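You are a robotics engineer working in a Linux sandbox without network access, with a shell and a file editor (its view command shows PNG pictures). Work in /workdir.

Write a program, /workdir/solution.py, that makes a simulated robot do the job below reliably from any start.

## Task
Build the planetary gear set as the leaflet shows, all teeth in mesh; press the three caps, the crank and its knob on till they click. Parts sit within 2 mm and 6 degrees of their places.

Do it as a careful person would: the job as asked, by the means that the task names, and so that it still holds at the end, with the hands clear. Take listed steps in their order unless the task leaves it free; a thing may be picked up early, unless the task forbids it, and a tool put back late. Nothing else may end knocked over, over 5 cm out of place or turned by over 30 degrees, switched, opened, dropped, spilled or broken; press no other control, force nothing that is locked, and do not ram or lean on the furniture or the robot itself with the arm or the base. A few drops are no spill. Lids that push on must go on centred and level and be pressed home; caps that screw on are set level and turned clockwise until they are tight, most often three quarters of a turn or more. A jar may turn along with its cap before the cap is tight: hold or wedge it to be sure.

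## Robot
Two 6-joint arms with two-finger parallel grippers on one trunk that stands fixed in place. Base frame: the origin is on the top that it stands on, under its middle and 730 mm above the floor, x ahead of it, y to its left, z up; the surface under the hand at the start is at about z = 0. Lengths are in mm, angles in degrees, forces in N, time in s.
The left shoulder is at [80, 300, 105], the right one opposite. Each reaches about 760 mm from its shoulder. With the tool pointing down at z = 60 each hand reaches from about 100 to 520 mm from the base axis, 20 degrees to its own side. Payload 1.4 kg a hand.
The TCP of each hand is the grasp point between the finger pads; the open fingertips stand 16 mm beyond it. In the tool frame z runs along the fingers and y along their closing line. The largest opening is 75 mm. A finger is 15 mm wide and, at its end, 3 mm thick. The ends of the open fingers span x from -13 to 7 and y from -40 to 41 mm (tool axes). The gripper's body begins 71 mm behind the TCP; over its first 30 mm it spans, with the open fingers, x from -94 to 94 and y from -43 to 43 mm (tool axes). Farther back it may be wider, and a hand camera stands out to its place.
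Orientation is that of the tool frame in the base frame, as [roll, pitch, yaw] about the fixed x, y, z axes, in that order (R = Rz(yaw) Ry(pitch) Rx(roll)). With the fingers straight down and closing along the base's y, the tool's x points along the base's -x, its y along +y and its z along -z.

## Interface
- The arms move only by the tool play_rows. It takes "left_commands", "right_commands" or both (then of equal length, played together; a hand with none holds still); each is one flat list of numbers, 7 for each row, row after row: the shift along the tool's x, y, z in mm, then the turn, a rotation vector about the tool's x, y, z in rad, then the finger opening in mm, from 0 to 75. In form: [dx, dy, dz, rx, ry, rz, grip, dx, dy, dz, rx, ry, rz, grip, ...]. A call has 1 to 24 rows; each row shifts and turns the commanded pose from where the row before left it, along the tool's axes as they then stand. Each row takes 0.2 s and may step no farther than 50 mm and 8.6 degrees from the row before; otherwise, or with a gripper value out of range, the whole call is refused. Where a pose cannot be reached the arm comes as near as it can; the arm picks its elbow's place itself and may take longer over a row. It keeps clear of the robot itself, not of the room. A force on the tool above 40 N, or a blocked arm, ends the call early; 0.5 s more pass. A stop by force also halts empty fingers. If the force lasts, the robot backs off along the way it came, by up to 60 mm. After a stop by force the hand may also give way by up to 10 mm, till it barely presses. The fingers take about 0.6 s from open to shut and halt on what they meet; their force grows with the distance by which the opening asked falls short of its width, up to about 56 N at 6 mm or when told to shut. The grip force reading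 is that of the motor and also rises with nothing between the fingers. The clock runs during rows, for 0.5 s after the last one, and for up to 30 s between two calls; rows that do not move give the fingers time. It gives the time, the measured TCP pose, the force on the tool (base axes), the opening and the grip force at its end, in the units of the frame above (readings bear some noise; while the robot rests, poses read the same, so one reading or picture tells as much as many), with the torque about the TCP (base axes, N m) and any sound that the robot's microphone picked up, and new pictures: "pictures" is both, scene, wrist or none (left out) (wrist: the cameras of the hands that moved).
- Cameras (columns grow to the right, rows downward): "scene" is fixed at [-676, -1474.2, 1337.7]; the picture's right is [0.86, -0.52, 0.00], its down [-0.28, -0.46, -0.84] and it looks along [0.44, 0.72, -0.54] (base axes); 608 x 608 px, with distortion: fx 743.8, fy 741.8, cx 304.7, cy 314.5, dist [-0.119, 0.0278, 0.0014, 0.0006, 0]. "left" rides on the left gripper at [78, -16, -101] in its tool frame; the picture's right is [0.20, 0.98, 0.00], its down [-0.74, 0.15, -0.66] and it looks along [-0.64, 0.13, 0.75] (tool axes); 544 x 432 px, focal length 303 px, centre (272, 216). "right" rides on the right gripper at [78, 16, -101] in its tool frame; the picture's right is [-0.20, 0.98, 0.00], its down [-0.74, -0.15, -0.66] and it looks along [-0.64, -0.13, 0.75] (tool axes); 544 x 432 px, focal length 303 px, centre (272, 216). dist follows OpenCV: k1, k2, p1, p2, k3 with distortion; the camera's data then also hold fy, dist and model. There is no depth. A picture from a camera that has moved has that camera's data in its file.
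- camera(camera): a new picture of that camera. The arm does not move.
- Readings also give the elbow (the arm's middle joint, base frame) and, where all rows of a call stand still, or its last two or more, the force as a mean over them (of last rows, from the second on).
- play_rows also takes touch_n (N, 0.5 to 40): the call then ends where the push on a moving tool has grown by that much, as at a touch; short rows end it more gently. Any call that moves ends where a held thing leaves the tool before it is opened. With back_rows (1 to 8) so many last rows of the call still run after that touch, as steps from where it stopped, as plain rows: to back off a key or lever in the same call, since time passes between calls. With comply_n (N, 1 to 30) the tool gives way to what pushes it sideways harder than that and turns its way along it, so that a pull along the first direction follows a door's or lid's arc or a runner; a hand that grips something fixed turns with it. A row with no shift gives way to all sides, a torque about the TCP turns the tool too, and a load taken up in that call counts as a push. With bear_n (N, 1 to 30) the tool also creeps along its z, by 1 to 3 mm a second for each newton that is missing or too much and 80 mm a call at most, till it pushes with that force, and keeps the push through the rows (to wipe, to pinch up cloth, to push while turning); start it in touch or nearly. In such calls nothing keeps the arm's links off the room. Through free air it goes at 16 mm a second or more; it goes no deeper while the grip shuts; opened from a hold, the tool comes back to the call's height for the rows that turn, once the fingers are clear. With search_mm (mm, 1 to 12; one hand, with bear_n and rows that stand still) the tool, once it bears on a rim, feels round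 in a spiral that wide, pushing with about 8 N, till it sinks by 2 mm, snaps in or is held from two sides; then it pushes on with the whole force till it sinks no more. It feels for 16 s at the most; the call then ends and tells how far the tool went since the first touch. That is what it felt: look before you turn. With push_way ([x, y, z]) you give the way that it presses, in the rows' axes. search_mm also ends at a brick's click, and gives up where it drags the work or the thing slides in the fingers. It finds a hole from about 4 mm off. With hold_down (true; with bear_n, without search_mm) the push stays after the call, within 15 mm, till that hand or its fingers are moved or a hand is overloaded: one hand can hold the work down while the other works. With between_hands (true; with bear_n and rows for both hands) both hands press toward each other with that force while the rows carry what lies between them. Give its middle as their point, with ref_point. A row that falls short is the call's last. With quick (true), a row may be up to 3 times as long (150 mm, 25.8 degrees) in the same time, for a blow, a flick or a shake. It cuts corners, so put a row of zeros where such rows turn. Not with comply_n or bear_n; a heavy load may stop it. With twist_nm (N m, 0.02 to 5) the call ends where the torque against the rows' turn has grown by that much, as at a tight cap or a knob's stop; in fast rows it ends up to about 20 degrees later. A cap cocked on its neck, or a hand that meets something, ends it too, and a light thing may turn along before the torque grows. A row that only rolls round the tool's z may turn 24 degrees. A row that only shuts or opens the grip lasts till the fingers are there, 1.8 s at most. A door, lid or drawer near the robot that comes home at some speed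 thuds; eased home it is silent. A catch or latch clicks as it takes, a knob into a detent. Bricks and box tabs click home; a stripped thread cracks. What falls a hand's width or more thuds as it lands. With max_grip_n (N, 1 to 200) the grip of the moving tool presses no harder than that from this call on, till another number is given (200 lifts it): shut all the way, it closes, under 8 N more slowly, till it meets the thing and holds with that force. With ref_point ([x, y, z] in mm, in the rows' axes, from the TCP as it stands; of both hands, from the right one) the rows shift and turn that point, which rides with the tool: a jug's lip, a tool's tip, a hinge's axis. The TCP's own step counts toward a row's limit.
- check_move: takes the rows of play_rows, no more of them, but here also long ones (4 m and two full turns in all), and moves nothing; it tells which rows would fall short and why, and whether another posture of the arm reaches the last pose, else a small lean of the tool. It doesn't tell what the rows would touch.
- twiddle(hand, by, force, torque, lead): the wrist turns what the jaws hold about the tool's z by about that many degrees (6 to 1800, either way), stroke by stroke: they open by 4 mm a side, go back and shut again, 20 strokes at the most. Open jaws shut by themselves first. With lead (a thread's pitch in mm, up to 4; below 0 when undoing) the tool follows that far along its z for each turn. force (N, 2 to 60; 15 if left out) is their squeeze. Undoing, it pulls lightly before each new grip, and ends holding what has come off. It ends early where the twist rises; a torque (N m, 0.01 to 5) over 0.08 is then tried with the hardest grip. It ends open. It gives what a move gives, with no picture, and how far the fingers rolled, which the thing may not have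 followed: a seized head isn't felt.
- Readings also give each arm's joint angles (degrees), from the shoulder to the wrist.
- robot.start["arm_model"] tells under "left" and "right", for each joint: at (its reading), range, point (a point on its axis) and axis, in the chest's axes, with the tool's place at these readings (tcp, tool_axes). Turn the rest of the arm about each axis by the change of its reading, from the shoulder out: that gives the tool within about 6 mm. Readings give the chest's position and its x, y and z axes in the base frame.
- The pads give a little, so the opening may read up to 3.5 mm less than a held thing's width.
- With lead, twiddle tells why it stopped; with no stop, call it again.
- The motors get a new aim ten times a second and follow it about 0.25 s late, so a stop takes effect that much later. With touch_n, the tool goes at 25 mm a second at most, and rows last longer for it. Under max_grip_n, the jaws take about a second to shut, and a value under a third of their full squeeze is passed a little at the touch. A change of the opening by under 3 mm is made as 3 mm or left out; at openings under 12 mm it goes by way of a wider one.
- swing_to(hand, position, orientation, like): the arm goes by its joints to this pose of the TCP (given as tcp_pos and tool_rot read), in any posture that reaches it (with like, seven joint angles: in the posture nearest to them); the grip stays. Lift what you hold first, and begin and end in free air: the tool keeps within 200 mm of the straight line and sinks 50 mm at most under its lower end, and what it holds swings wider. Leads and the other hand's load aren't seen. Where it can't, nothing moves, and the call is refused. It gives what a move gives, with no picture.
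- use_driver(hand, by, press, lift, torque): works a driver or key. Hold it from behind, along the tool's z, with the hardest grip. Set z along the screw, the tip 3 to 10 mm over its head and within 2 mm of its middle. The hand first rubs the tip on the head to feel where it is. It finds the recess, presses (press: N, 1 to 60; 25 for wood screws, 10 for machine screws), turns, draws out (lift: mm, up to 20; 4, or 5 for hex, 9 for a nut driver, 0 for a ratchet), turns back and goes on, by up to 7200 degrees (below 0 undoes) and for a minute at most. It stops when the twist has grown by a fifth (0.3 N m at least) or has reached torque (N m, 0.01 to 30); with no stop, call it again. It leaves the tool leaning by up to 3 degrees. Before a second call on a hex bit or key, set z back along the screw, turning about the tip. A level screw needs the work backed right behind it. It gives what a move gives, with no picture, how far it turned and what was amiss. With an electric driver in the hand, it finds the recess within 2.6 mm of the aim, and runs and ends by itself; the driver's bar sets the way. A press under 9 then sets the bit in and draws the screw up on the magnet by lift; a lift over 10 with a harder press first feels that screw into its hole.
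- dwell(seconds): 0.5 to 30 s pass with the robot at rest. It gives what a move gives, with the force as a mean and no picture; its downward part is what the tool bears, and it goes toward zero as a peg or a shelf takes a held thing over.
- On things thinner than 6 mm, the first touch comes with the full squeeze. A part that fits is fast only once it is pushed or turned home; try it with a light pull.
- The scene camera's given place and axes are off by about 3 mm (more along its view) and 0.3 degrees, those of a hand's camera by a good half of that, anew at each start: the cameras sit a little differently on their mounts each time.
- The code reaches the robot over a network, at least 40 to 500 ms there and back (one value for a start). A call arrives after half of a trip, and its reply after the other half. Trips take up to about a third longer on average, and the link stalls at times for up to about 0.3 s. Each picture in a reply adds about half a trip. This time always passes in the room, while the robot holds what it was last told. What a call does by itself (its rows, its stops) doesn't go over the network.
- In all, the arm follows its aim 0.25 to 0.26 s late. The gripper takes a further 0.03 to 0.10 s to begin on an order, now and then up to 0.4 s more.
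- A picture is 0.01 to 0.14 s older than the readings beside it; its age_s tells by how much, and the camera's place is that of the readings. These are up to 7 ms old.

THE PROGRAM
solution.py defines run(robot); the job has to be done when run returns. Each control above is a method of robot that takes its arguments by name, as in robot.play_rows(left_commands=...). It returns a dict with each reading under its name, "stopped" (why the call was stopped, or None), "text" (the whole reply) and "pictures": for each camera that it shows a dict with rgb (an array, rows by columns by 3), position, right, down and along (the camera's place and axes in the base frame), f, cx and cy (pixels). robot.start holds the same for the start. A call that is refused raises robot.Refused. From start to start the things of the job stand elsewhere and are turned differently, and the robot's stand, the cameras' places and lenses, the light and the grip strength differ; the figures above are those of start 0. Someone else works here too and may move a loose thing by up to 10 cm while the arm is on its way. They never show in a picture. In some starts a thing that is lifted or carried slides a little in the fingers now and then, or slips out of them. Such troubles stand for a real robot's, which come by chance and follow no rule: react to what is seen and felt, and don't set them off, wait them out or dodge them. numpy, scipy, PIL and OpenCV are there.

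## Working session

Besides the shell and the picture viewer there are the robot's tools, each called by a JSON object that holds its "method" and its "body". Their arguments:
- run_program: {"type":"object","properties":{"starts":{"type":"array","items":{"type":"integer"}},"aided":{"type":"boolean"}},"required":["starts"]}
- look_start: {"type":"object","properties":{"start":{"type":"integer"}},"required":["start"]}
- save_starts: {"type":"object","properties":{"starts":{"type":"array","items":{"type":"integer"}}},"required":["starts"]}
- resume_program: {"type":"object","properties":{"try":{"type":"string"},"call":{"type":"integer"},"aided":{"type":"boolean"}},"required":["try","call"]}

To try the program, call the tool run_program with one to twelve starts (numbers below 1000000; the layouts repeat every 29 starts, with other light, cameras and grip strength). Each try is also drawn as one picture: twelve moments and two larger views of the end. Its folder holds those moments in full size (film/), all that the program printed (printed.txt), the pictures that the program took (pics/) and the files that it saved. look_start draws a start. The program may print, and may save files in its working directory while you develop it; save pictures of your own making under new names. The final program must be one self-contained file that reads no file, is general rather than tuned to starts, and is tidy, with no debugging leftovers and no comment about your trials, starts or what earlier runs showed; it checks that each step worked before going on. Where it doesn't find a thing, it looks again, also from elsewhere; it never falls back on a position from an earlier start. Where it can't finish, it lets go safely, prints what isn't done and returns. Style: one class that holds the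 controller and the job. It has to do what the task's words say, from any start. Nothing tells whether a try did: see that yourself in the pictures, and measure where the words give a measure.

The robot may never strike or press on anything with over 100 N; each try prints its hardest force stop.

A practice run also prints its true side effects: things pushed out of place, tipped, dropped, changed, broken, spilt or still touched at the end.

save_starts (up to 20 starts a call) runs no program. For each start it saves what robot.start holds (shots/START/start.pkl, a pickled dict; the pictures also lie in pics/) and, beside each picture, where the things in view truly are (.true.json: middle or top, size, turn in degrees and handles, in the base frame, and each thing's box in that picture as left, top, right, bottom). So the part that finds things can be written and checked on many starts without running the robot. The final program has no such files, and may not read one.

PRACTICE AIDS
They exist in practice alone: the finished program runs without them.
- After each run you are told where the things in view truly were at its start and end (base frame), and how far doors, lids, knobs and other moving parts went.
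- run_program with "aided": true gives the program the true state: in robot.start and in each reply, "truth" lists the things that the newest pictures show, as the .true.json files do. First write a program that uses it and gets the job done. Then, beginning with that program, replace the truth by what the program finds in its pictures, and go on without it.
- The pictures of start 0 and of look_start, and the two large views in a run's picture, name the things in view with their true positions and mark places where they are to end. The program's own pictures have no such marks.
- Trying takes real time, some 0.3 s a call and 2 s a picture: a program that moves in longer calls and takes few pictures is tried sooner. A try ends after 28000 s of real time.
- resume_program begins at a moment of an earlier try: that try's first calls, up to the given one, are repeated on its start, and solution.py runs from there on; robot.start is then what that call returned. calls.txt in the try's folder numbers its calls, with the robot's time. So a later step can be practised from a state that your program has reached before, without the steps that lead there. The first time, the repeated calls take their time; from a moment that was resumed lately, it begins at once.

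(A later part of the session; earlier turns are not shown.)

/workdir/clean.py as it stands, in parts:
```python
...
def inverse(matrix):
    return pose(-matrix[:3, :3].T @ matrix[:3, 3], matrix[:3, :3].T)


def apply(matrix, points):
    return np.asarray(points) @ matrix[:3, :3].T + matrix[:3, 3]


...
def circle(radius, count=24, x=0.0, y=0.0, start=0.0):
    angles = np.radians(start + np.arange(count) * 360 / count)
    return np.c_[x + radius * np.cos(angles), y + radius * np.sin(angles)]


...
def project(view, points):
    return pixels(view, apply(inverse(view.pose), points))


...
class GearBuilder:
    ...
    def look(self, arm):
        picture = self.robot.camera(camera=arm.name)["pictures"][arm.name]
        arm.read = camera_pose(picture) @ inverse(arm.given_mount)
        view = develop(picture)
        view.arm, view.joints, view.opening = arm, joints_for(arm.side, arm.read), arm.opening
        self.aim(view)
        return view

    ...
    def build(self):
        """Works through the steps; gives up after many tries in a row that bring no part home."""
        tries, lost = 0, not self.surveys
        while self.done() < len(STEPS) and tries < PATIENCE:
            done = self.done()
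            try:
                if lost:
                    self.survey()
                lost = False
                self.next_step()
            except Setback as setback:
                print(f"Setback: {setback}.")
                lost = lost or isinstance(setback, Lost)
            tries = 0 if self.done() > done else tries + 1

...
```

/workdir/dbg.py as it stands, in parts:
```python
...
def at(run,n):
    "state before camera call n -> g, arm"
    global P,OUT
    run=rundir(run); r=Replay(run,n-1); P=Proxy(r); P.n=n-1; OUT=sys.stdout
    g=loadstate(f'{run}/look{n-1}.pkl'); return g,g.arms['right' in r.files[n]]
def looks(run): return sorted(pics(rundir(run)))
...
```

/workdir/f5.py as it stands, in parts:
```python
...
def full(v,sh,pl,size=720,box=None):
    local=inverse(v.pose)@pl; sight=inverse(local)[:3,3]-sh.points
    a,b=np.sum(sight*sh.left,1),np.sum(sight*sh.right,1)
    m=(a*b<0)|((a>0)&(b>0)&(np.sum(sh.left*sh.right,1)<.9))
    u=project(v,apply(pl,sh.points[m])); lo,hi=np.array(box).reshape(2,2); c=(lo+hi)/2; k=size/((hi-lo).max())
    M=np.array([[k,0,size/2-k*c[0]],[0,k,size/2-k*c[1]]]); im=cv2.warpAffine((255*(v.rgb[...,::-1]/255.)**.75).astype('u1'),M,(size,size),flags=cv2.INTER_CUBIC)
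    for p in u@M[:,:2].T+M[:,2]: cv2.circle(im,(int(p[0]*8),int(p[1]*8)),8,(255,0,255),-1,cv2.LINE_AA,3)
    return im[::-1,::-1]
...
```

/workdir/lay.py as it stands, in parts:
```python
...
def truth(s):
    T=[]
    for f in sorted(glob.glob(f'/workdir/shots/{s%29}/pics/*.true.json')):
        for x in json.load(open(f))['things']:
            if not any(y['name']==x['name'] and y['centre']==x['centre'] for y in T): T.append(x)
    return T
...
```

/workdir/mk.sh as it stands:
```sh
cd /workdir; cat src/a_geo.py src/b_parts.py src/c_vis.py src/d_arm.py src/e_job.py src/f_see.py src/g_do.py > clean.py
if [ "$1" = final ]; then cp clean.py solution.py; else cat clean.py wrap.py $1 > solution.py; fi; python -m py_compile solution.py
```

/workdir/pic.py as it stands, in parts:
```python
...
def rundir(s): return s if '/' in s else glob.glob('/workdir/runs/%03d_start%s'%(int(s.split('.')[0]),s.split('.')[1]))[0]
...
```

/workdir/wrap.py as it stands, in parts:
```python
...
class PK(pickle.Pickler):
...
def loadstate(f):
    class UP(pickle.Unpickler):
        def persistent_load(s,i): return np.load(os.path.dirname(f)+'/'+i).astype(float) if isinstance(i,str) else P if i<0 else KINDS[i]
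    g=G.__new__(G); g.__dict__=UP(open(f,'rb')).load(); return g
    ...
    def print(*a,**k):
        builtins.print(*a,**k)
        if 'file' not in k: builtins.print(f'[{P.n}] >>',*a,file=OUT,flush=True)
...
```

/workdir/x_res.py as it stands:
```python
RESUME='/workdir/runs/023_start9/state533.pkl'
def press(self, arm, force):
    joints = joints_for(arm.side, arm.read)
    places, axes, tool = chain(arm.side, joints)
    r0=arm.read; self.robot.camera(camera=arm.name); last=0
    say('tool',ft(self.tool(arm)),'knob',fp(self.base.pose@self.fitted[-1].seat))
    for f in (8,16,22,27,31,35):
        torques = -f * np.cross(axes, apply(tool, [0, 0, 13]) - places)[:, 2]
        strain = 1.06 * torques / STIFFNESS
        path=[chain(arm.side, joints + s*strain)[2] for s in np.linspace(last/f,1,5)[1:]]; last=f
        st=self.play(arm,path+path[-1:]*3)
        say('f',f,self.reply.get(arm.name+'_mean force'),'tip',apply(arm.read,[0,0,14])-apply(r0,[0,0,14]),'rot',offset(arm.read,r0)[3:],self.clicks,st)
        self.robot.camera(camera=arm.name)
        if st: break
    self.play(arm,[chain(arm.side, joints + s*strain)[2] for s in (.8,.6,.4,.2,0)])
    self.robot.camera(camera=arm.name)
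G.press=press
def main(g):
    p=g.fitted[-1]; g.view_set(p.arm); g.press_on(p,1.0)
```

```bash
cd /workdir && cat wrap.py rs.sh sm.sh && cat dbg.py
```

```text
# ======== dev wrapper ========
import re,pickle,time,traceback,sys,os
np.set_printoptions(precision=2,suppress=True,linewidth=200)
G=GearBuilder
class Proxy:
    def __init__(s,r): s.r=r; s.start=r.start; s.Refused=r.Refused; s.log=[{k:v for k,v in r.start.items() if k!='pictures'}]; s.n=0; s.t=0; s.verbose=1
    def __getattr__(s,name):
        def f(**k):
            rep=getattr(s.r,name)(**k); s.n+=1; s.t=rep.get('clock',s.t)
            s.log.append(dict({a:b for a,b in rep.items() if a!='pictures'},_name=name,_args=k,_cam={a:b for p in rep.get('pictures',{}).values() for a,b in p.items() if a!='rgb'}))
            if name=='play_rows':
                h='left' if 'left_commands' in k else 'right'
                extra=[l for l in rep['text'].split('\n') if ':' not in l or not l.startswith(('left','right','chest','clock'))]
                extra=[l for l in extra if l.strip() and not l.startswith('stops so far')]
                if 'bear_n' in k or extra or rep['stopped']:
                    say('     ',[a for a in k if 'comm' not in a],len(k[h+'_commands'])//7,'z',rep[h+'_tcp_pos'][2],'F',rep[h+'_wrist_force'],'o',rep[h+'_opening'],rep['stopped'] or '',' | '.join(extra)[:330])
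            return rep
        return f
P=None; OUT=None
def say(*a): print(f'[{P.n} {P.t:.0f}]',*a,file=OUT,flush=True)
def fp(m): return f'({m[0,3]:.1f},{m[1,3]:.1f},{m[2,3]:.1f} h{heading(m):.1f} t{tilt(m):.1f})'
def ft(m): return f'({m[0,3]:.0f},{m[1,3]:.0f},{m[2,3]:.0f} yaw{heading(m@DOWN):.0f} pitch{math.degrees(math.asin(-m[2,0])):.0f})'
def hook(name,before=None,after=None):
    f=getattr(G,name)
    def g(self,*a,**k):
        if before: before(self,*a,**k)
        r=f(self,*a,**k)
        if after: after(self,r,*a,**k)
        return r
    setattr(G,name,g)
def a_survey(s,r):
    say('SURVEY',s.surveys,'sightings',len(s.sightings),'cpu',round(time.process_time()))
    for p in [s.base]*(s.base is not None)+s.loose: say('   ',p.kind.name,fp(p.pose),round(p.score,2),p.evidence if len(p.kind.twins)>1 else '')
    for a in s.arms: say('   ',a.name,a.errors,offset(a.mount,a.given_mount))
hook('survey',after=a_survey)
hook('sight_mat',after=lambda s,r,v: s.surveys and s.base and say('  mat',r and np.r_[r.pose[2,3],turn_vector(r.pose@inverse(s.mat.pose))]))
hook('plan',after=lambda s,r,k: say('PLAN',k.name,fp(r[0].pose),r[1].name,ft(r[0].pose@r[2]),'rest',None if r[3] is None else fp(r[3]),'cpu',round(time.process_time())))
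hook('find',after=lambda s,r,a,p: say('  find',fp(p.pose),'moved %.1f'%r,p.evidence if len(p.kind.twins)>1 else ''))
def b_load(s,v): s._ih=v.arm.in_hand; s._gr=v.arm.gripped
hook('follow_load',b_load,lambda s,r,v: say('  load',offset(v.arm.in_hand@inverse(s._ih)@shift(z=10),shift(z=10)),r and f'{r.share:.2f}/{r.count}','SLID' if np.abs(v.arm.gripped-s._gr).max()>1e-6 else '',v.arm.held.evidence if len(v.arm.held.kind.twins)>1 else ''))
hook('follow_set',after=lambda s,r,v,sl: (sl is FINE or not r) and s.base and math.dist(v.tool[:2,3],s.base.pose[:2,3])<90 and say('  set',fp(s.base.pose),r and ' '.join(f'{o.share:.2f}/{o.count}' for o in r.group),[round(heading(p.seat),1) for p in s.fitted if p.kind.period],s.base.evidence if len(s.fitted)<2 else ''))
hook('line_up',after=lambda s,r,a: say('  lined',fp(r),ft(s.tool(a)),offset(s.tool(a)@a.in_hand,s.base.pose@r)))
hook('lower',after=lambda s,r,a,seat,e: say('  lowered %.1f'%r,offset(s.tool(a)@a.in_hand,s.base.pose@seat)))
hook('rise_over_seat',after=lambda s,r,v,p: say('SEAT',p.kind.name,r and round(r,1),p.clicked))
hook('press',lambda s,a,f: setattr(s,'_z',(a.read,s.clicks)),lambda s,r,a,f: say('  press',f,'F',P.log[-3].get(a.name+'_mean force'),'peak',(np.array(P.log[-3][a.name+'_tcp_pos'])-s._z[0][:3,3]).round(1),'after',offset(a.read,s._z[0]).round(1),'SNAP'*(s.clicks>s._z[1])))
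hook('wiggle',lambda s,a,ax,r,an: say('  wiggle',r,an,a.force,a.read[2,3]))
hook('press_on',lambda s,p,h: say('PRESS_ON',p.kind.name,h))
ROOMS={}
class PK(pickle.Pickler):
    def persistent_id(s,o):
        for i,k in enumerate(KINDS):
            if o is k: return i
        if o is P: return -1
        if isinstance(o,np.ndarray) and o.shape==GRID_SIZE:
            if id(o) not in ROOMS: ROOMS[id(o)]=(f'room{len(ROOMS)}.npy',o); np.save(ROOMS[id(o)][0],o.astype('f2'))
            return ROOMS[id(o)][0]
def loadstate(f):
    class UP(pickle.Unpickler):
        def persistent_load(s,i): return np.load(os.path.dirname(f)+'/'+i).astype(float) if isinstance(i,str) else P if i<0 else KINDS[i]
    g=G.__new__(G); g.__dict__=UP(open(f,'rb')).load(); return g
def ckpt(s,tag):
    d=dict(s.__dict__); d['reply']={k:v for k,v in d['reply'].items() if k!='pictures'}
    if type(P.r).__name__!='Replay': PK(open(f'{tag}{P.n}.pkl','wb')).dump(d)
hook('next_step',lambda s:ckpt(s,'state')); hook('look',lambda s,a:ckpt(s,'look'))
RESUME=None
def real_run(robot):
    if RESUME:
        g=loadstate(RESUME); P.n=int(re.findall(r'\d+',RESUME)[-1]); P.log=P.log*(P.n+1)
    else: g=G(robot)
    main(g)
hook('turn_crank',after=lambda s,r,a: say('  turned',round(heading(r),1)))
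def main(g): g.build(); g.finish()
def run(robot):
    global P,OUT,print
    P=Proxy(robot); OUT=open('dev.txt','w'); import builtins
    def print(*a,**k):
        builtins.print(*a,**k)
        if 'file' not in k: builtins.print(f'[{P.n}] >>',*a,file=OUT,flush=True)
    try: real_run(P)
    except Exception: print('CRASH',traceback.format_exc()[-90:]); builtins.print(traceback.format_exc(),file=OUT)
    finally:
        say('END cpu',round(time.process_time()))
        if type(robot).__name__!='Replay': pickle.dump(P.log,open('log.pkl','wb'))
# rs.sh RUN.START N [extra]: build to resume from state N
d=$(ls -d /workdir/runs/$(printf %03d ${1%.*})_start${1#*.}); f=$d/state$2.pkl; ls $f || ls $d | grep state | tr '\n' ' '
echo "RESUME='$f'" > x_res.py; [ -n "$3" ] && cat $3 >> x_res.py; sh mk.sh x_res.py
# sm.sh RUN.START [from] [to] [all]
d=$(ls -d /workdir/runs/$(printf %03d ${1%.*})_start${1#*.}); awk -v a=${2:-0} -v b=${3:-99999} '{n=substr($1,2)+0} n>=a && n<=b' $d/dev.txt | { if [ -n "$4" ]; then grep -E "$4"; else grep -v -E "\]   (load|set|find|mat) |\]     [a-z]"; fi; } | sed 's/stopped in row.*/STOP/; s/planet //; s/ gear//; s/ t0.0)/)/g; s/,0.0 h/ h/; s/ rest None//; s/ cpu.*//' | cut -c1-${W:-170}
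import glob,json,os
exec(open('/workdir/clean.py').read()+open('/workdir/wrap.py').read())
from pic import pics,rundir
src=open('/workdir/off.py').read(); exec(src[src.index('def sheet'):src.index('def svviews')])
class Replay:
    Refused=Exception
    def __init__(s,run,n): s.run=run; s.n=n; s.log=pickle.load(open(run+'/log.pkl','rb')); s.start=s.log[0]; s.files=pics(run)
    def picture(s,n):
        f=s.files[n]; d=json.load(open(f[:-3]+'json')); d['rgb']=cv2.imread(f)[...,::-1].copy(); d.update(s.log[n].get('_cam',{})); return d
    def camera(s,camera):
        s.n+=1
        while s.n not in s.files: s.n+=1
        return {'pictures':{camera:s.picture(s.n)}}
    def play_rows(s,**k):
        if s.log[s.n+1]['_name']=='play_rows': s.n+=1
        n=s.n
        while s.log[n].get('_name','play_rows')!='play_rows': n-=1
        return s.log[n]
def at(run,n):
    "state before camera call n -> g, arm"
    global P,OUT
    run=rundir(run); r=Replay(run,n-1); P=Proxy(r); P.n=n-1; OUT=sys.stdout
    g=loadstate(f'{run}/look{n-1}.pkl'); return g,g.arms['right' in r.files[n]]
def looks(run): return sorted(pics(rundir(run)))
def gray(v,m,box,size=420):
    w=Record(**v.__dict__); w.image=np.dstack([m*255]*3); return w
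def show(run,n,size=390,half=55,inspect=True,gam=.75):
    global OUT
    n=max(k for k in looks(run) if k<=n); g,arm=at(run,n); OUT=open('/dev/null','w')
    try: v=g.inspect(arm) if inspect else g.look(arm)
    except Setback as e: g,arm=at(run,n); OUT=open('/dev/null','w'); v=g.look(arm)
    items=[(fingers(v.opening),v.tool,v.hand*0)]
    if arm.held: items.append((arm.held.kind.shape,v.tool@arm.in_hand,v.hand))
    else: items+=[(p.kind.shape,p.pose,v.hidden) for p in g.loose if math.dist(p.pose[:3,3],v.tool[:3,3])<90]
    if g.base and math.dist(g.base.pose[:2,3],v.tool[:2,3])<90:
        M=g.members(v,g.base.pose); items+=[(m.kind.shape,g.base.pose@m.seat,m.hidden) for m in M]
    c=project(v,apply(v.tool,[0,0,14])); return overlay(v,items,size,np.r_[c-half,c+half],gam,f'{run} {n}')
```

```bash
cd /workdir && sed -n 276,282p src/e_job.py; head -3 src/f_see.py; cat k4.py x_res.py x_k.py; ls runs; ls runs/023_start13 | head -50; du -sh runs; df -h . | tail -1
```

```text
            below[290:] = 1
            fit = match(view, [member(hand, below)], view.tool, (2, 2, 2, 0.2, 0.2, 0.2), (10, 6, 4, 2.5, 2, 2))
            if fit and fit.share > 0.5 and view.opening > 50:
                steps.append(offset(inverse(fit.pose) @ view.pose, arm.mount))
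        if steps:
            arm.mount = nudged(arm.mount, np.median(steps, axis=0))

    def sight(self, view, mark, seen, information):
        """Keeps a sighting of a mark, something that lies flat on the table, to calibrate the arms by."""
        lever = np.eye(6)
import dbg,sys
from dbg import *
def diag(run,state,kind):
    r=rundir(run); dbg.P=Proxy(Replay(r,state)); dbg.OUT=open('/dev/null','w'); g=loadstate(f'{r}/state{state}.pkl')
    part=[p for p in g.loose if p.kind is kind][0]; print(run,fp(part.pose))
    for arm in g.arms:
        T=(part.pose@kind.grips).reshape(-1,4,4); m=np.minimum(g.margins(arm,T),g.margins(arm,shift(z=LIFT)@T))
        ok=(np.abs(T[:,2,1])<.15)&(T[:,2,2]<-.3); T,m=T[ok],m[ok]
        tips,tr=g.gaps(T,finger_balls(kind.width,kind.width+GAPE),g.posts(part)); body,br=g.gaps(T,body_balls(arm.side),g.posts(part))
        sc=np.minimum(np.minimum(m.min(1)-2.5,(body-2)/2),(tips-.3)*3); c=g.table_effort(arm,part,T)
        for i in np.argsort(-sc)[:4]: print('  ',arm.name,ft(T[i]),'margin %.0f J%d tips %.1f body %.0f room %.0f cost %.1f'%(m[i].min(),m[i].argmin()+1,tips[i],body[i],min(tr[i],br[i]),c[i]))
    gives=np.array([np.min([g.seat_effort(arm,part,seat,g.base.pose@seat@kind.grips) for seat in g.seats(kind)],axis=(0,1)) for arm in g.arms])
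    print('  gives',gives.round(0)); return g
if __name__=='__main__':
    diag('23.13',396,CRANK); diag('23.11',596,KNOB) if 0 else 0
    import glob; print(sorted(int(f.split('state')[1][:-4]) for f in glob.glob(rundir('23.11')+'/state*')))
    diag('23.11',627,KNOB)
RESUME='/workdir/runs/023_start9/state533.pkl'
def press(self, arm, force):
    joints = joints_for(arm.side, arm.read)
    places, axes, tool = chain(arm.side, joints)
    r0=arm.read; self.robot.camera(camera=arm.name); last=0
    say('tool',ft(self.tool(arm)),'knob',fp(self.base.pose@self.fitted[-1].seat))
    for f in (8,16,22,27,31,35):
        torques = -f * np.cross(axes, apply(tool, [0, 0, 13]) - places)[:, 2]
        strain = 1.06 * torques / STIFFNESS
        path=[chain(arm.side, joints + s*strain)[2] for s in np.linspace(last/f,1,5)[1:]]; last=f
        st=self.play(arm,path+path[-1:]*3)
        say('f',f,self.reply.get(arm.name+'_mean force'),'tip',apply(arm.read,[0,0,14])-apply(r0,[0,0,14]),'rot',offset(arm.read,r0)[3:],self.clicks,st)
        self.robot.camera(camera=arm.name)
        if st: break
    self.play(arm,[chain(arm.side, joints + s*strain)[2] for s in (.8,.6,.4,.2,0)])
    self.robot.camera(camera=arm.name)
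G.press=press
def main(g):
    p=g.fitted[-1]; g.view_set(p.arm); g.press_on(p,1.0)
def press(self, arm, force):
    joints = joints_for(arm.side, arm.read)
    places, axes, tool = chain(arm.side, joints)
    r0=arm.read; self.robot.camera(camera=arm.name); last=0
    say('tool',ft(self.tool(arm)),'knob',fp(self.base.pose@self.fitted[-1].seat))
    for f in (8,16,22,27,31,35):
        torques = -f * np.cross(axes, apply(tool, [0, 0, 13]) - places)[:, 2]
        strain = 1.06 * torques / STIFFNESS
        path=[chain(arm.side, joints + s*strain)[2] for s in np.linspace(last/f,1,5)[1:]]; last=f
        st=self.play(arm,path+path[-1:]*3)
        say('f',f,self.reply.get(arm.name+'_mean force'),'tip',apply(arm.read,[0,0,14])-apply(r0,[0,0,14]),'rot',offset(arm.read,r0)[3:],self.clicks,st)
        self.robot.camera(camera=arm.name)
        if st: break
    self.play(arm,[chain(arm.side, joints + s*strain)[2] for s in (.8,.6,.4,.2,0)])
    self.robot.camera(camera=arm.name)
G.press=press
def main(g):
    p=g.fitted[-1]; g.view_set(p.arm); g.press_on(p,1.0)
002_start1
004_start1
005_start1
005_start2
006_start1
007_start1
008_start1
008_start2
009_start0
009_start4
010_start29
010_start33
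010_start41
010_start42
010_start47
010_start56
011_start3
012_start3
012_start5
013_start3
014_start3
015_start3
016_start3
017_start3
017_start5
017_start6
017_start7
018_start3
019_start3
019_start5
019_start6
019_start7
020_start3
021_start3
021_start5
021_start6
021_start7
022_start7
023_start10
023_start11
023_start12
023_start13
023_start14
023_start15
023_start8
023_start9
024_start9
calls.txt
dev.txt
film
film.png
log.pkl
look1.pkl
look11.pkl
look116.pkl
look118.pkl
look123.pkl
look126.pkl
look129.pkl
look13.pkl
look133.pkl
look138.pkl
look142.pkl
look15.pkl
look150.pkl
look153.pkl
look157.pkl
look161.pkl
look165.pkl
look167.pkl
look17.pkl
look171.pkl
look177.pkl
look19.pkl
look193.pkl
look195.pkl
look200.pkl
look203.pkl
look209.pkl
look21.pkl
look213.pkl
look217.pkl
look23.pkl
look235.pkl
look239.pkl
look25.pkl
look253.pkl
look255.pkl
look261.pkl
look264.pkl
look268.pkl
look27.pkl
look271.pkl
look275.pkl
look287.pkl
look289.pkl
look29.pkl
3.2G	runs
/dev/vda        252G  4.8G   77G   6% /
```

```bash
cd /workdir && python k4.py 2>&1 | tail -30; cat lay.py | head -30; ls shots | wc -l; ls shots/0 shots/0/pics
```

```text
23.13 (147.0,285.6,0.0 h-77.1 t0.0)
   left (148,281,17 yaw-77 pitch-30) margin 12 J4 tips -5.1 body -30 room 229 cost inf
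   left (149,282,17 yaw-67 pitch-30) margin 11 J4 tips -4.2 body -31 room 229 cost inf
   left (148,282,18 yaw-67 pitch-25) margin 12 J4 tips -4.3 body -36 room 244 cost inf
   left (148,283,18 yaw-67 pitch-20) margin 13 J4 tips -5.1 body -39 room 254 cost inf
   right (151,277,13 yaw113 pitch50) margin 46 J3 tips -3.6 body -12 room 193 cost inf
   right (150,278,14 yaw113 pitch45) margin 36 J3 tips -7.5 body -21 room 196 cost inf
   right (149,277,13 yaw103 pitch50) margin 52 J3 tips -8.6 body -20 room 199 cost inf
   right (148,283,18 yaw-67 pitch-20) margin -28 J6 tips -5.1 body -3 room 254 cost inf
  gives [[inf inf inf  1.  0.  0.  0.  0.  0.  1.  2.  3.  5.  8. 12. 16. 20. inf inf  2.  0.  0.  0.  0.  0.  0.  1.  2.  3.  5.  8. 12. 16. 20. inf  2.  1.  0.  0.  0.  0.  0.  0.  1.  2.  3.  5.  8. 12.
  16. 20.  4.  4.  4. inf inf inf inf inf inf inf inf inf inf inf inf inf inf  2.  1.  1.  1.  1.  1.  2.  3. inf inf inf inf inf inf inf inf inf  2.  1.  1.  0.  0.  0.  0.  0.  1.  2.  4. inf inf
  inf inf inf inf]
 [inf inf inf inf inf inf inf inf inf inf inf inf inf inf inf inf 21. inf inf inf inf inf inf inf inf inf inf inf inf inf inf inf inf 21. inf inf inf inf inf inf inf inf inf inf inf inf inf inf inf
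  inf 21. inf inf inf inf inf inf inf inf inf inf inf inf inf inf inf inf inf inf inf inf inf inf inf inf inf inf inf inf inf inf inf inf inf inf inf inf inf inf inf inf inf inf inf inf inf inf inf
  inf inf inf inf]]
[28, 62, 63, 108, 109, 145, 146, 173, 209, 210, 262, 263, 300, 301, 353, 398, 427, 440, 441, 494, 495, 558, 559, 597, 598, 627, 656, 685, 714, 743, 772, 801, 830, 859, 888, 917, 946, 975]
23.11 (483.3,19.9,7.5 h-18.4 t90.0)
   left (498,15,18 yaw162 pitch0) margin -45 J6 tips 3.2 body 54 room -12 cost inf
   left (499,15,18 yaw162 pitch5) margin -99 J2 tips 2.6 body 63 room -23 cost inf
   left (500,14,18 yaw162 pitch10) margin -99 J2 tips 2.1 body 72 room -24 cost inf
   left (501,14,18 yaw162 pitch15) margin -99 J2 tips 1.7 body 79 room -24 cost inf
   right (498,15,18 yaw162 pitch0) margin -99 J2 tips 3.2 body 54 room -4 cost inf
   right (499,15,18 yaw162 pitch5) margin -99 J2 tips 2.6 body 63 room -16 cost inf
   right (500,14,18 yaw162 pitch10) margin -99 J2 tips 2.1 body 72 room -24 cost inf
   right (501,14,18 yaw162 pitch15) margin -99 J2 tips 1.7 body 79 room -24 cost inf
  gives [[inf inf inf inf 13.  9.  7.  6.  5.  4.  3.  3.  2.  1.  1.  0.  0.  0.  0.  0.  0.  1.  2.  3.  5.  8. 11. 15. 20. 25. 31. 39. inf inf inf inf inf]
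 [inf inf inf inf inf inf inf  7.  6.  4.  4.  3.  5. inf inf inf inf inf inf inf inf inf inf inf  5.  8. 11. 15. 20. 25. 31. 39. inf inf inf inf inf]]
import json,glob,numpy as np,cv2
N={'gear base':(128,128,128),'ring gear':(255,80,0),'planet gear':(0,220,220),'sun gear':(0,0,255),'planet carrier':(255,255,255),'pin cap':(0,0,0),'crank arm':(0,140,255),'crank knob':(0,200,0)}
def truth(s):
    T=[]
    for f in sorted(glob.glob(f'/workdir/shots/{s%29}/pics/*.true.json')):
        for x in json.load(open(f))['things']:
            if not any(y['name']==x['name'] and y['centre']==x['centre'] for y in T): T.append(x)
    return T
if __name__=='__main__':
    im=np.full((760,1100,3),170,'u1'); P=lambda x,y:(int(550-y),int(720-x))
    for s in range(29):
        T=truth(s); L=[x for x in T if 'leaflet' in x['name']]
        print(s,sum(x['name'] in N for x in T),[(x['name'][:4],x['centre'][:2],x['size']) for x in L][:2],[x['centre'][:2] for x in T if x['name']=='square stem'],[(x['name'][:9],x['centre'][:2]) for x in T if x['name'] in N and x['centre'][0]>500])
        for x in T:
            if x['name'] in N: cv2.circle(im,P(*x['centre'][:2]),9 if 'base' in x['name'] else 5,N[x['name']],-1)
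            else: cv2.drawMarker(im,P(*x['centre'][:2]),(160,0,160),1,6)
    for y in(300,-300):
        for r in(50,200,450,600): cv2.circle(im,P(60,y),r,(90,90,90))
    cv2.imwrite('v/a.png',im)
29
shots/0:
pics
start.pkl

shots/0/pics:
000_left.json
000_left.png
000_left.true.json
000_right.json
000_right.png
000_right.true.json
000_scene.json
000_scene.png
000_scene.true.json
```

View /workdir/runs/023_start13/film.png

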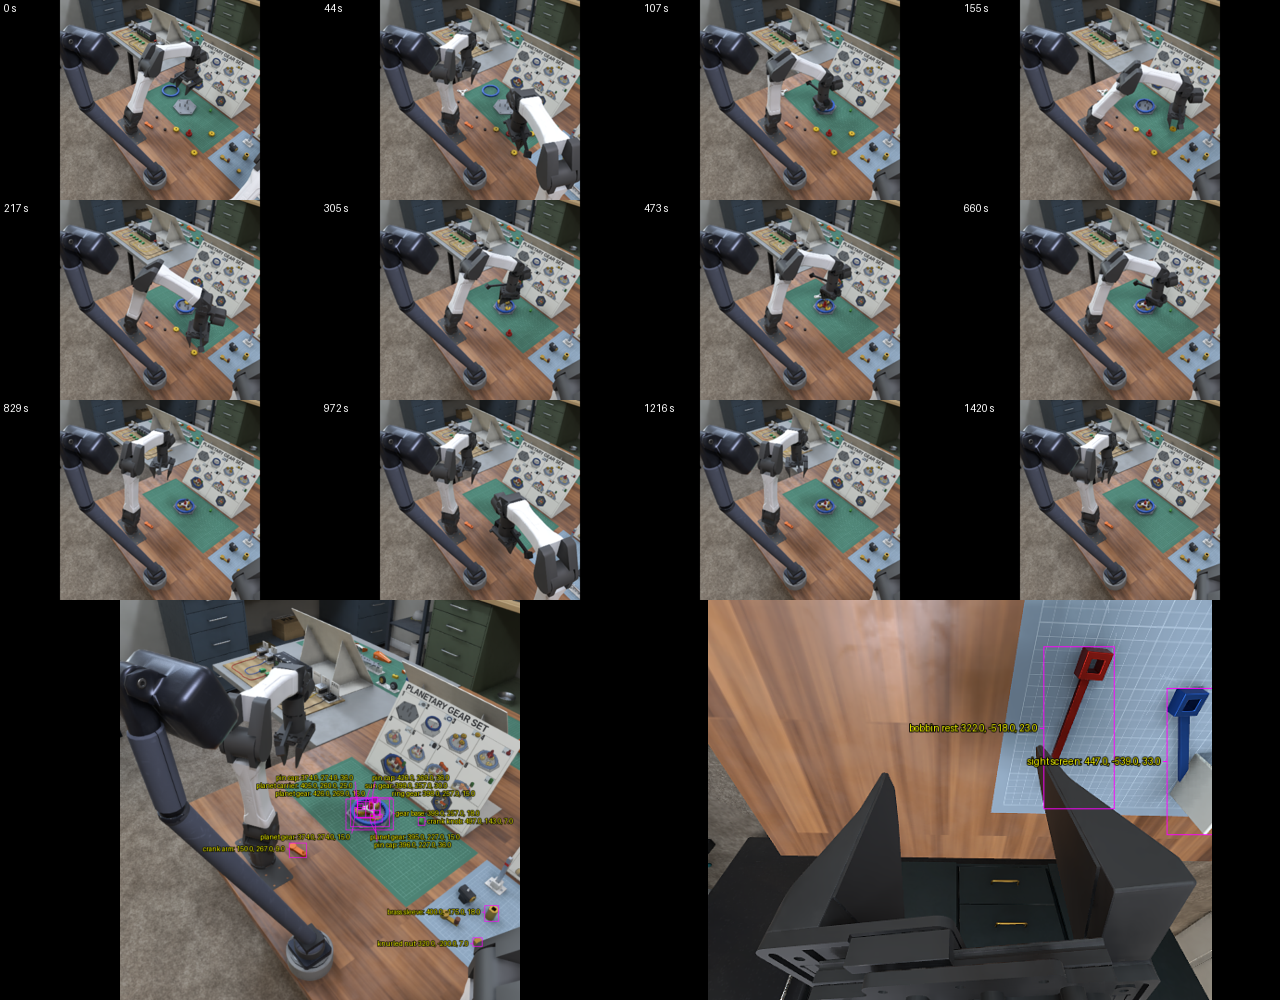

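```bash
cd /workdir && python lay.py | cut -c1-260; python -c "
from lay import *
print(json.dumps(truth(13)[0]))
"
```

```text
0 10 [] [[485.0, -230.0]] [('sun gear', [507.0, -82.0])]
1 12 [] [[435.0, -330.0]] []
2 12 [] [[435.0, -330.0]] []
3 12 [] [[485.0, -330.0]] []
4 11 [] [[485.0, -330.0]] [('planet ge', [548.0, -210.0]), ('planet ca', [541.0, 325.0]), ('pin cap', [514.0, -69.0])]
5 12 [] [] []
6 12 [] [[435.0, -380.0]] []
7 11 [] [[435.0, -380.0]] [('planet ge', [501.0, -264.0])]
8 12 [] [[435.0, -380.0]] []
9 12 [] [[435.0, -380.0]] []
10 12 [] [[435.0, -380.0]] []
11 12 [] [] []
12 12 [] [[485.0, -330.0]] [('sun gear', [591.0, -230.0]), ('crank arm', [528.0, -223.0])]
13 10 [] [[485.0, -130.0]] []
14 11 [] [[435.0, -330.0]] []
15 11 [] [] [('sun gear', [589.0, -125.0])]
16 12 [] [] []
17 12 [] [[485.0, -330.0]] [('planet ge', [572.0, -220.0])]
18 12 [] [[485.0, -380.0]] [('pin cap', [514.0, -130.0]), ('crank arm', [595.0, -300.0])]
19 12 [] [[485.0, -230.0]] [('planet ge', [504.0, -71.0])]
20 12 [] [] []
21 12 [] [[485.0, -280.0]] []
22 11 [] [[485.0, -380.0]] [('planet ge', [504.0, 12.0]), ('pin cap', [513.0, 122.0])]
23 12 [] [[485.0, -330.0]] []
24 12 [] [[485.0, -380.0]] []
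25 11 [] [[435.0, -380.0]] []
26 12 [] [] [('pin cap', [513.0, 127.0])]
27 11 [('trav', [644.0, -420.0], [420.0, 193.0, 265.0])] [] [('sun gear', [504.0, 83.0]), ('pin cap', [510.0, 180.0])]
28 12 [] [[485.0, -330.0]] [('pin cap', [507.0, 38.0])]
{"name": "gear base", "centre": [399.0, 256.0, 18.0], "size": [121.0, 140.0, 36.0], "yaw": 174.0, "tilt": 0, "foot_top_z": [0.0, 36.0], "box": [105, 0, 309, 182]}
```

View /workdir/v/a.png

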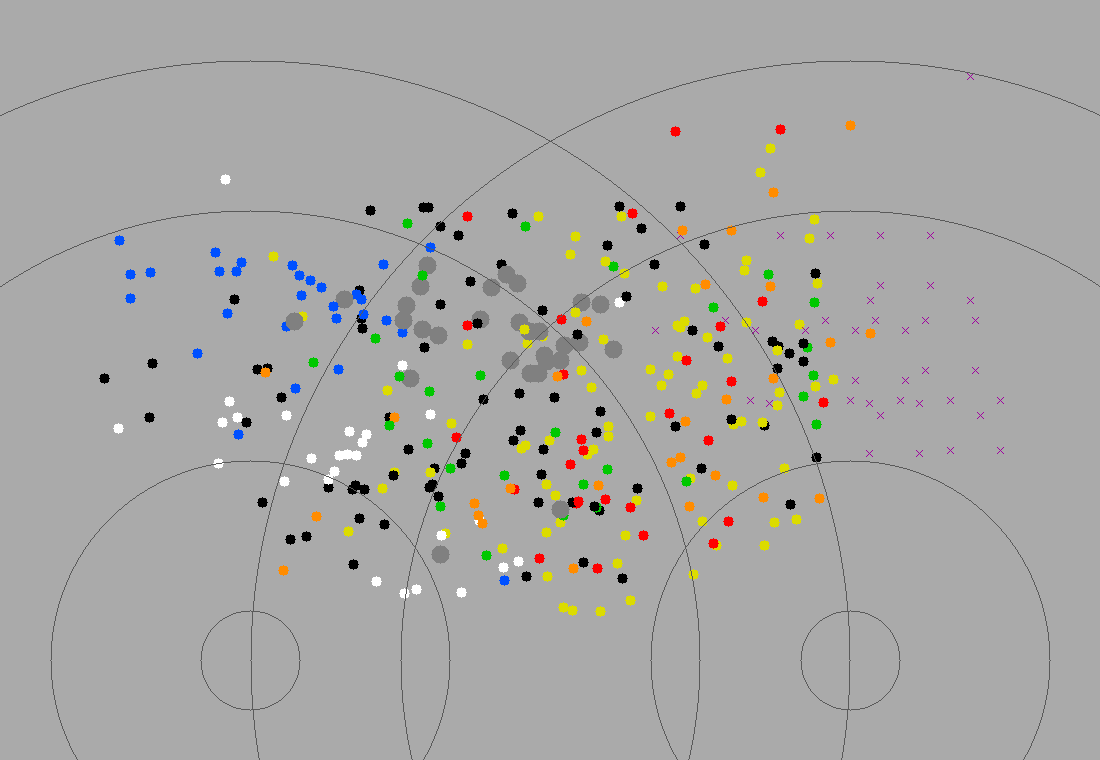

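```bash
cd /workdir && cat off.py | sed -n 1,60p; cat > k5.py <<'E'
import dbg
from dbg import *
S=[]
for run in ('23.13',):
  for n in looks(run)[:14]:
    g,arm=at(run,n); dbg.OUT=open('/dev/null','w')
    g2=loadstate(rundir(run)+'/state28.pkl')
    for a,b in zip(g.arms,g2.arms): a.errors,a.stand,a.mount=b.errors,b.stand,b.mount
    v=g.look(arm)
    for y in(300,-300):
        p=project(v,np.array([[60,y,40.]]))[0]; z=apply(inverse(v.pose),[60,y,40])[2]
        if z>0 and -60<p[0]<600 and -60<p[1]<380:
            im=np.clip(255*(v.image/255)**.6,0,255).astype('u1').copy()
            for r,h,c in((50,0,(255,0,0)),(72,0,(0,255,0)),(40,60,(255,255,0)),(50,105,(0,255,255))):
                q=project(v,np.c_[circle(r,60,60,y),np.full(60,h)]); 
                for u in q: cv2.circle(im,tuple(int(t) for t in u),1,c,-1)
            S.append(im); print(n,y,p)
S=S[:6]+[S[0]*0]*(-len(S[:6])%2)
cv2.imwrite('v/a.png',np.vstack([np.hstack(S[i:i+2]) for i in range(0,len(S),2)])[...,::-1])
E
python k5.py
```

```text
import pickle,glob,sys,time
for f in ('a_geo','b_parts','c_vis','d_arm'): exec(open(f'/workdir/src/{f}.py').read())
np.set_printoptions(precision=2,suppress=True,linewidth=170)
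def sheet(ims,cols=4,name='/workdir/v/a.png'):
    ims=list(ims)
    while len(ims)%cols: ims.append(ims[0]*0)
    cv2.imwrite(name,np.vstack([np.hstack(ims[i:i+cols]) for i in range(0,len(ims),cols)]))
def overlay(v,items,size=420,box=None,gam=.75,text=''):
    S=[outline(v,sh,pl,hid) for sh,pl,hid in items]; u=np.vstack([s[1] for s in S])
    lo,hi=(u.min(0),u.max(0)) if box is None else np.array(box).reshape(2,2); c=(lo+hi)/2; k=size/((hi-lo).max()+16)
    M=np.array([[k,0,size/2-k*c[0]],[0,k,size/2-k*c[1]]]); im=cv2.warpAffine((255*(v.image.clip(0,255)[...,::-1]/255.)**gam).astype('u1'),M,(size,size),flags=cv2.INTER_CUBIC)
    for p in u@M[:,:2].T+M[:,2]: cv2.circle(im,(int(p[0]*8),int(p[1]*8)),7,(255,0,255),-1,cv2.LINE_AA,3)
    im=im[::-1,::-1].copy(); cv2.putText(im,text,(3,14),0,.45,(0,255,255),1); return im
NAMES={'gear base':BASE,'ring gear':RING,'planet gear':PLANET,'sun gear':SUN,'planet carrier':CARRIER,'pin cap':CAP,'crank arm':CRANK,'crank knob':KNOB}
def svviews(run):
    out=[]
    for e in pickle.load(open(run+'/log.pkl','rb')):
        if e['tag']!='sv': continue
        h=e['h']; r=e['rep']; v=develop(r['pictures'][h]); v.pose=camera_pose(r['pictures'][h])
        v.tool=pose(r[h+'_tcp_pos'],Rotation.from_euler('xyz',r[h+'_tool_rot'],degrees=True).as_matrix())
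        v.hidden=grown(cover(v,fingers(r[h+'_opening']),v.tool),11); v.hidden[325:]=1; out.append(v)
    return out
def crop(v,p,col,half=45,size=180):
    u=project(v,np.array(p,float))
    if not(0<u[0]<544 and 0<u[1]<320): return None
    k=size/2/half; M=np.array([[k,0,size/2-k*u[0]],[0,k,size/2-k*u[1]]])
    a=cv2.warpAffine(v.image.clip(0,255)[...,::-1].astype('u1'),M,(size,size)); b=cv2.warpAffine((likeness(v,col)*255).astype('u1'),M,(size,size))
    return np.vstack([a,np.dstack([b]*3)])
8 -300 [ 42.46 269.87]
22 300 [511.51 274.63]
```

View /workdir/v/a.png

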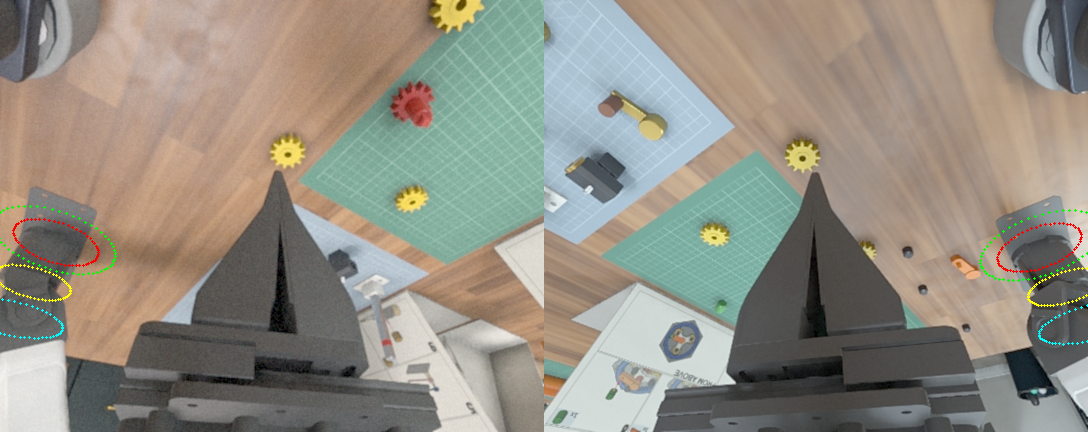

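```bash
cd /workdir && for s in 8 9 10 11 12 13 14 15; do echo "== $s"; grep -hE "SEAT|>>|wiggle|lowered" runs/023_start$s/dev.txt | sed -E 's/^\[[0-9 ]*\] *//; s/planet //; s/ gear//; s/pin //; s/\[.*//; s/SEAT //; s/lowered /L/; s/wiggle [0-9.]* [0-9.]*/W/; s/ False//; s/ True/!/; s/Setback: //' | uniq | tr '\n' ' ' | cut -c1-900; echo; done; cat runs/023_start15/printed.txt; ls runs/023_start15 | grep -v -E "look|state"
```

```text
== 8
L0.8  ring 0.7 L7.9  0.0 L8.4  0.4 W  L6.0  0.2 L-0.9  sun -0.3 L0.9  carrier 1.0 L-0.2  cap -0.8! L1.3  cap -0.4! >> no hand can take the cap to its place. >> something is in the way of the right hand. >> the cap is no longer there. >> no hand can take the cap to its place. >> the cap is no longer there. >> no hand can take the cap to its place. >> the cap is no longer there. W  L1.1  cap -0.6! L2.0  crank 0.6! >> the set is not to be seen. W  L0.9  crank knob None >> the crank knob is not in its place. >> no hand can take the crank knob to its place. >> the crank knob is not to be seen. >> the crank knob is no longer there. >> no hand can take the crank knob to its place. >> the crank knob is no longer there. >> no hand can take the crank knob to its place. >> Not done: crank knob. 

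== 9
L0.5  ring 0.4 L6.6  -0.5 L7.5  0.3 L8.4  0.2 L1.0  sun 0.1 L1.3  carrier 0.5 L0.6  cap -0.6! L0.7  cap -0.5! L0.6  cap -0.6! W  L7.3  >> the crank did not go on. W  L2.1  crank 0.1! L1.3  crank knob 0.3 crank knob 3.8 crank knob 0.1 >> Not done: crank knob. 

== 10
L1.2  ring 0.5 W  L10.0  0.7 W  L7.1  0.1 >> the does not line up. W  L7.5  0.2 W  L0.2  sun -0.1 W  L1.9  carrier 1.0 L1.0  cap -0.1! W  L6.8  >> the cap did not go on. L-1.7  cap -0.4 cap -0.4! L0.1  cap -0.6! W  L2.5  crank 1.2! L0.9  crank knob -7.2 >> something is in the way of the right hand. crank knob 2.0 >> something is in the way of the right hand. crank knob 0.8 >> Not done: crank knob. 

== 11
L-0.3  ring 0.3 L7.6  0.5 W  L8.0  0.2 L8.3  -0.3 W  L0.8  sun -0.1 L1.0  carrier 1.1 >> the cap does not line up. L-0.3  cap -1.4 cap -1.1! L0.8  cap -0.4! L0.9  cap -0.4! L2.8  crank 0.6! >> no hand can take the crank knob to its place. >> Not done: crank knob. 

== 12
W  L0.7  ring 0.6 L7.0  0.0 W  L5.0  0.8 W  L8.0  -0.8 L1.1  sun 0.1 W  L22.7  >> the carrier did not go on. W  L0.6  carrier 0.8 L0.9  cap -0.7! L0.1  cap -0.5! L1.0  cap -1.0! L2.0  crank 0.7! L1.6  crank knob None >> the crank knob is not in its place. >> the crank knob does not line up. W  L-3.2  crank knob None >> the crank knob is not in its place. >> no hand can take the crank knob to its place. >> Not done: crank knob. 

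== 13
L0.6  ring 0.5 W  L6.4  0.3 L7.4  0.2 L6.7  -0.3 W  L19.4  >> the sun did not go on. L1.2  sun -0.1 L1.8  carrier 1.5 L0.2  cap -0.7! L-0.8  cap -0.7! L0.5  cap -0.6! >> no hand can take the crank to its place. >> the crank is no longer there. >> no hand can take the crank to its place. >> the fingers did not close on the crank. >> Not done: crank, crank knob. 

== 14
L0.9  ring 0.6 W  L6.7  0.3 W  L8.2  0.3 L6.4  0.2 L0.3  sun -0.4 W  L1.1  carrier 1.2 L0.6  cap -0.5! L0.3  cap -0.7! L0.5  cap -0.6! L2.1  crank 1.0! L1.3  >> the set is not to be seen. >> Not done: crank knob. 

== 15
L0.9  ring 0.5 L7.7  0.2 W  L7.9  0.0 W  L26.6  >> the did not go on. W  L27.3  >> the did not go on. W  L8.9  0.4 L0.7  sun -0.4 L1.2  carrier 1.6 L0.3  cap -0.4! L0.8  cap -0.3! L0.7  cap -0.2! W  L3.2  >> the crank did not go on. W  L3.3  >> the crank did not go on. W  L3.5  >> the crank did not go on. W  L3.0  >> the crank did not go on. W  L3.4  >> the crank did not go on. W  L3.3  >> the crank did not go on. W  L3.0  >> the crank did not go on. W  L3.0  >> the crank did not go on. L2.7  crank 1.0! W  L7.1  >> the crank knob did not go on. W  L7.1  >> the crank knob did not go on. >> the crank knob does not line up. W  L6.4  >> the crank knob did not go on. W  L6.3  >> the crank knob did not go on. W  L6.8  >> the crank knob did not go on. W  L6.8  >> the crank knob did not go on. L0.6  crank knob 0.6 crank knob -0.2! >> The set is built. 

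Setback: the planet gear did not go on.
Setback: the planet gear did not go on.
Setback: the crank did not go on.
Setback: the crank did not go on.
Setback: the crank did not go on.
Setback: the crank did not go on.
Setback: the crank did not go on.
Setback: the crank did not go on.
Setback: the crank did not go on.
Setback: the crank did not go on.
Setback: the crank knob did not go on.
Setback: the crank knob did not go on.
Setback: the crank knob does not line up.
Setback: the crank knob did not go on.
Setback: the crank knob did not go on.
Setback: the crank knob did not go on.
Setback: the crank knob did not go on.
The gear set is built.
calls.txt
dev.txt
film
film.png
log.pkl
pics
printed.txt
room0.npy
room1.npy
solution.py
```

```bash
cd /workdir && W=150 sh sm.sh 23.15 0 9999 "lined|lowered|press|PLAN|wiggle|SEAT" | tail -42 | grep -v wiggle; cat tr.py sh.py
```

```text
[882 1205]   press 20 F [-1.15, 0.8, 18.04] peak [ 0.4 -1.8 -4.7] after [ 0.4 -2.  -0.5 -0.1 -0.2 -0.1] 
[885 1212]   press 28 F [-0.2, 0.14, 26.42] peak [-2.   0.2 -7.7] after [ 0.   0.6 -0.7  0.2 -0.7 -0. ] SNAP
[888 1214] SEAT crank 1.0 True
[888 1214] PLAN crank knob (341.1,89.4,7.5 h-67.6 t90.0) left (346,78,18 yaw-68 pitch-0) rest (273.9,-7.9,7.5 h52.4 t90.0)
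[920 1258] PLAN crank knob (274.1,-8.1,7.5 h52.4 t90.0) left (287,8,16 yaw-128 pitch30)
[972 1328]   lined (-29.8,23.1,50.5 h-83.4) (425,168,84 yaw100 pitch-60) [ 0.24 -0.12 12.09  0.2  -0.09 -0.35]
[982 1349]   lowered 7.1 [ 1.86  1.11  8.63 -0.84 -0.65 -0.97]
[1003 1373]   lined (-30.3,22.3,50.5 h-96.8) (425,165,83 yaw85 pitch-59) [-0.06  0.13 10.91  0.03  0.14  0.04]
[1013 1393]   lowered 7.1 [-0.01 -1.51  7.55 -0.76  0.29  0.19]
[1065 1450]   lined (-32.1,19.4,50.5 h-91.8) (423,164,84 yaw90 pitch-59) [-0.34  0.05 11.43 -0.14  0.03 -0.07]
[1075 1470]   lowered 6.4 [ 0.62 -1.49  7.64 -1.02 -0.25  0.27]
[1094 1490]   lined (-32.6,18.6,50.5 h-90.4) (422,162,84 yaw93 pitch-59) [-0.23 -0.31 11.4  -0.    0.15 -0.06]
[1104 1510]   lowered 6.3 [ 1.12 -1.52  7.22 -0.86 -0.47 -0.1 ]
[1123 1529]   lined (-32.6,18.8,50.5 h-90.6) (422,163,84 yaw91 pitch-59) [-0.11 -0.28 11.66  0.14  0.1   0.09]
[1133 1549]   lowered 6.8 [ 0.85  0.46  7.95 -0.75 -0.26  0.03]
[1164 1580]   lined (-32.7,18.5,50.5 h-90.2) (422,163,84 yaw92 pitch-59) [ 0.04 -0.11 10.97  0.29 -0.29 -0.18]
[1174 1600]   lowered 6.8 [ 0.68 -0.77  7.19 -0.92 -0.11  0.12]
[1198 1624]   lined (-32.8,18.4,50.5 h-89.9) (421,162,85 yaw91 pitch-59) [-0.12  0.07 11.95 -0.29  0.06  0.19]
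[1202 1628]   lowered 0.6 [-0.73  0.22  0.85 -0.1   0.18  0.12]
[1205 1634]   press 20 F [0.57, 0.93, 19.02] peak [ -3.8   2.4 -10. ] after [-2.   0.  -1.2 -0.3  0.5  0.4] 
[1208 1640]   press 28 F [0.0, -0.58, 26.6] peak [ -3.8   2.5 -13. ] after [-0.5 -0.3  0.4 -0.6 -0.5  0.2] 
[1211 1643] SEAT crank knob 0.6 False
[1224 1665]   press 28 F [1.08, -0.22, 25.78] peak [ -5.3   6.1 -10.9] after [-1.2 -0.6 -1.   0.2  0.6 -0.1] SNAP
[1226 1666] SEAT crank knob -0.2 True
"tr.py RUN.START a b: tool path relative to call a"
import sys,pickle,numpy as np
from pic import rundir
from scipy.spatial.transform import Rotation as R
np.set_printoptions(precision=1,suppress=True,floatmode='fixed')
A=sys.argv[1:]
while A:
    L=pickle.load(open(rundir(A[0])+'/log.pkl','rb')); a,b=int(A[1]),int(A[2]); print('==',A[0]); A=A[3:]
    h='left' if 'left_commands' in L[a]['_args'] else 'right'
    def P(e):
        r=R.from_euler('xyz',e[h+'_tool_rot'],degrees=True); return np.array(e[h+'_tcp_pos'])+r.apply([0,0,14]),r
    p0,r0=P(L[a])
    for i in range(a-int(0),b+1):
        e=L[i]
        if e['_name']!='play_rows': print(i,'cam'); continue
        p,r=P(e); c=np.array(e['_args'][h+'_commands']).reshape(-1,7)
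        print(i,len(c),'cmd',r.apply(c[:,:3].sum(0)),'tip',p-p0,'rot',(r*r0.inv()).as_rotvec(degrees=True),'F',e[h+'_wrist_force'])
"sh.py cols half RUN.START n n ..."
from dbg import *
ims=[]
for a in sys.argv[3:]:
    if '.' in a: run=a
    else: ims.append(show(run,int(a),1560//int(sys.argv[1]),int(sys.argv[2])))
sheet(ims,int(sys.argv[1]))
```

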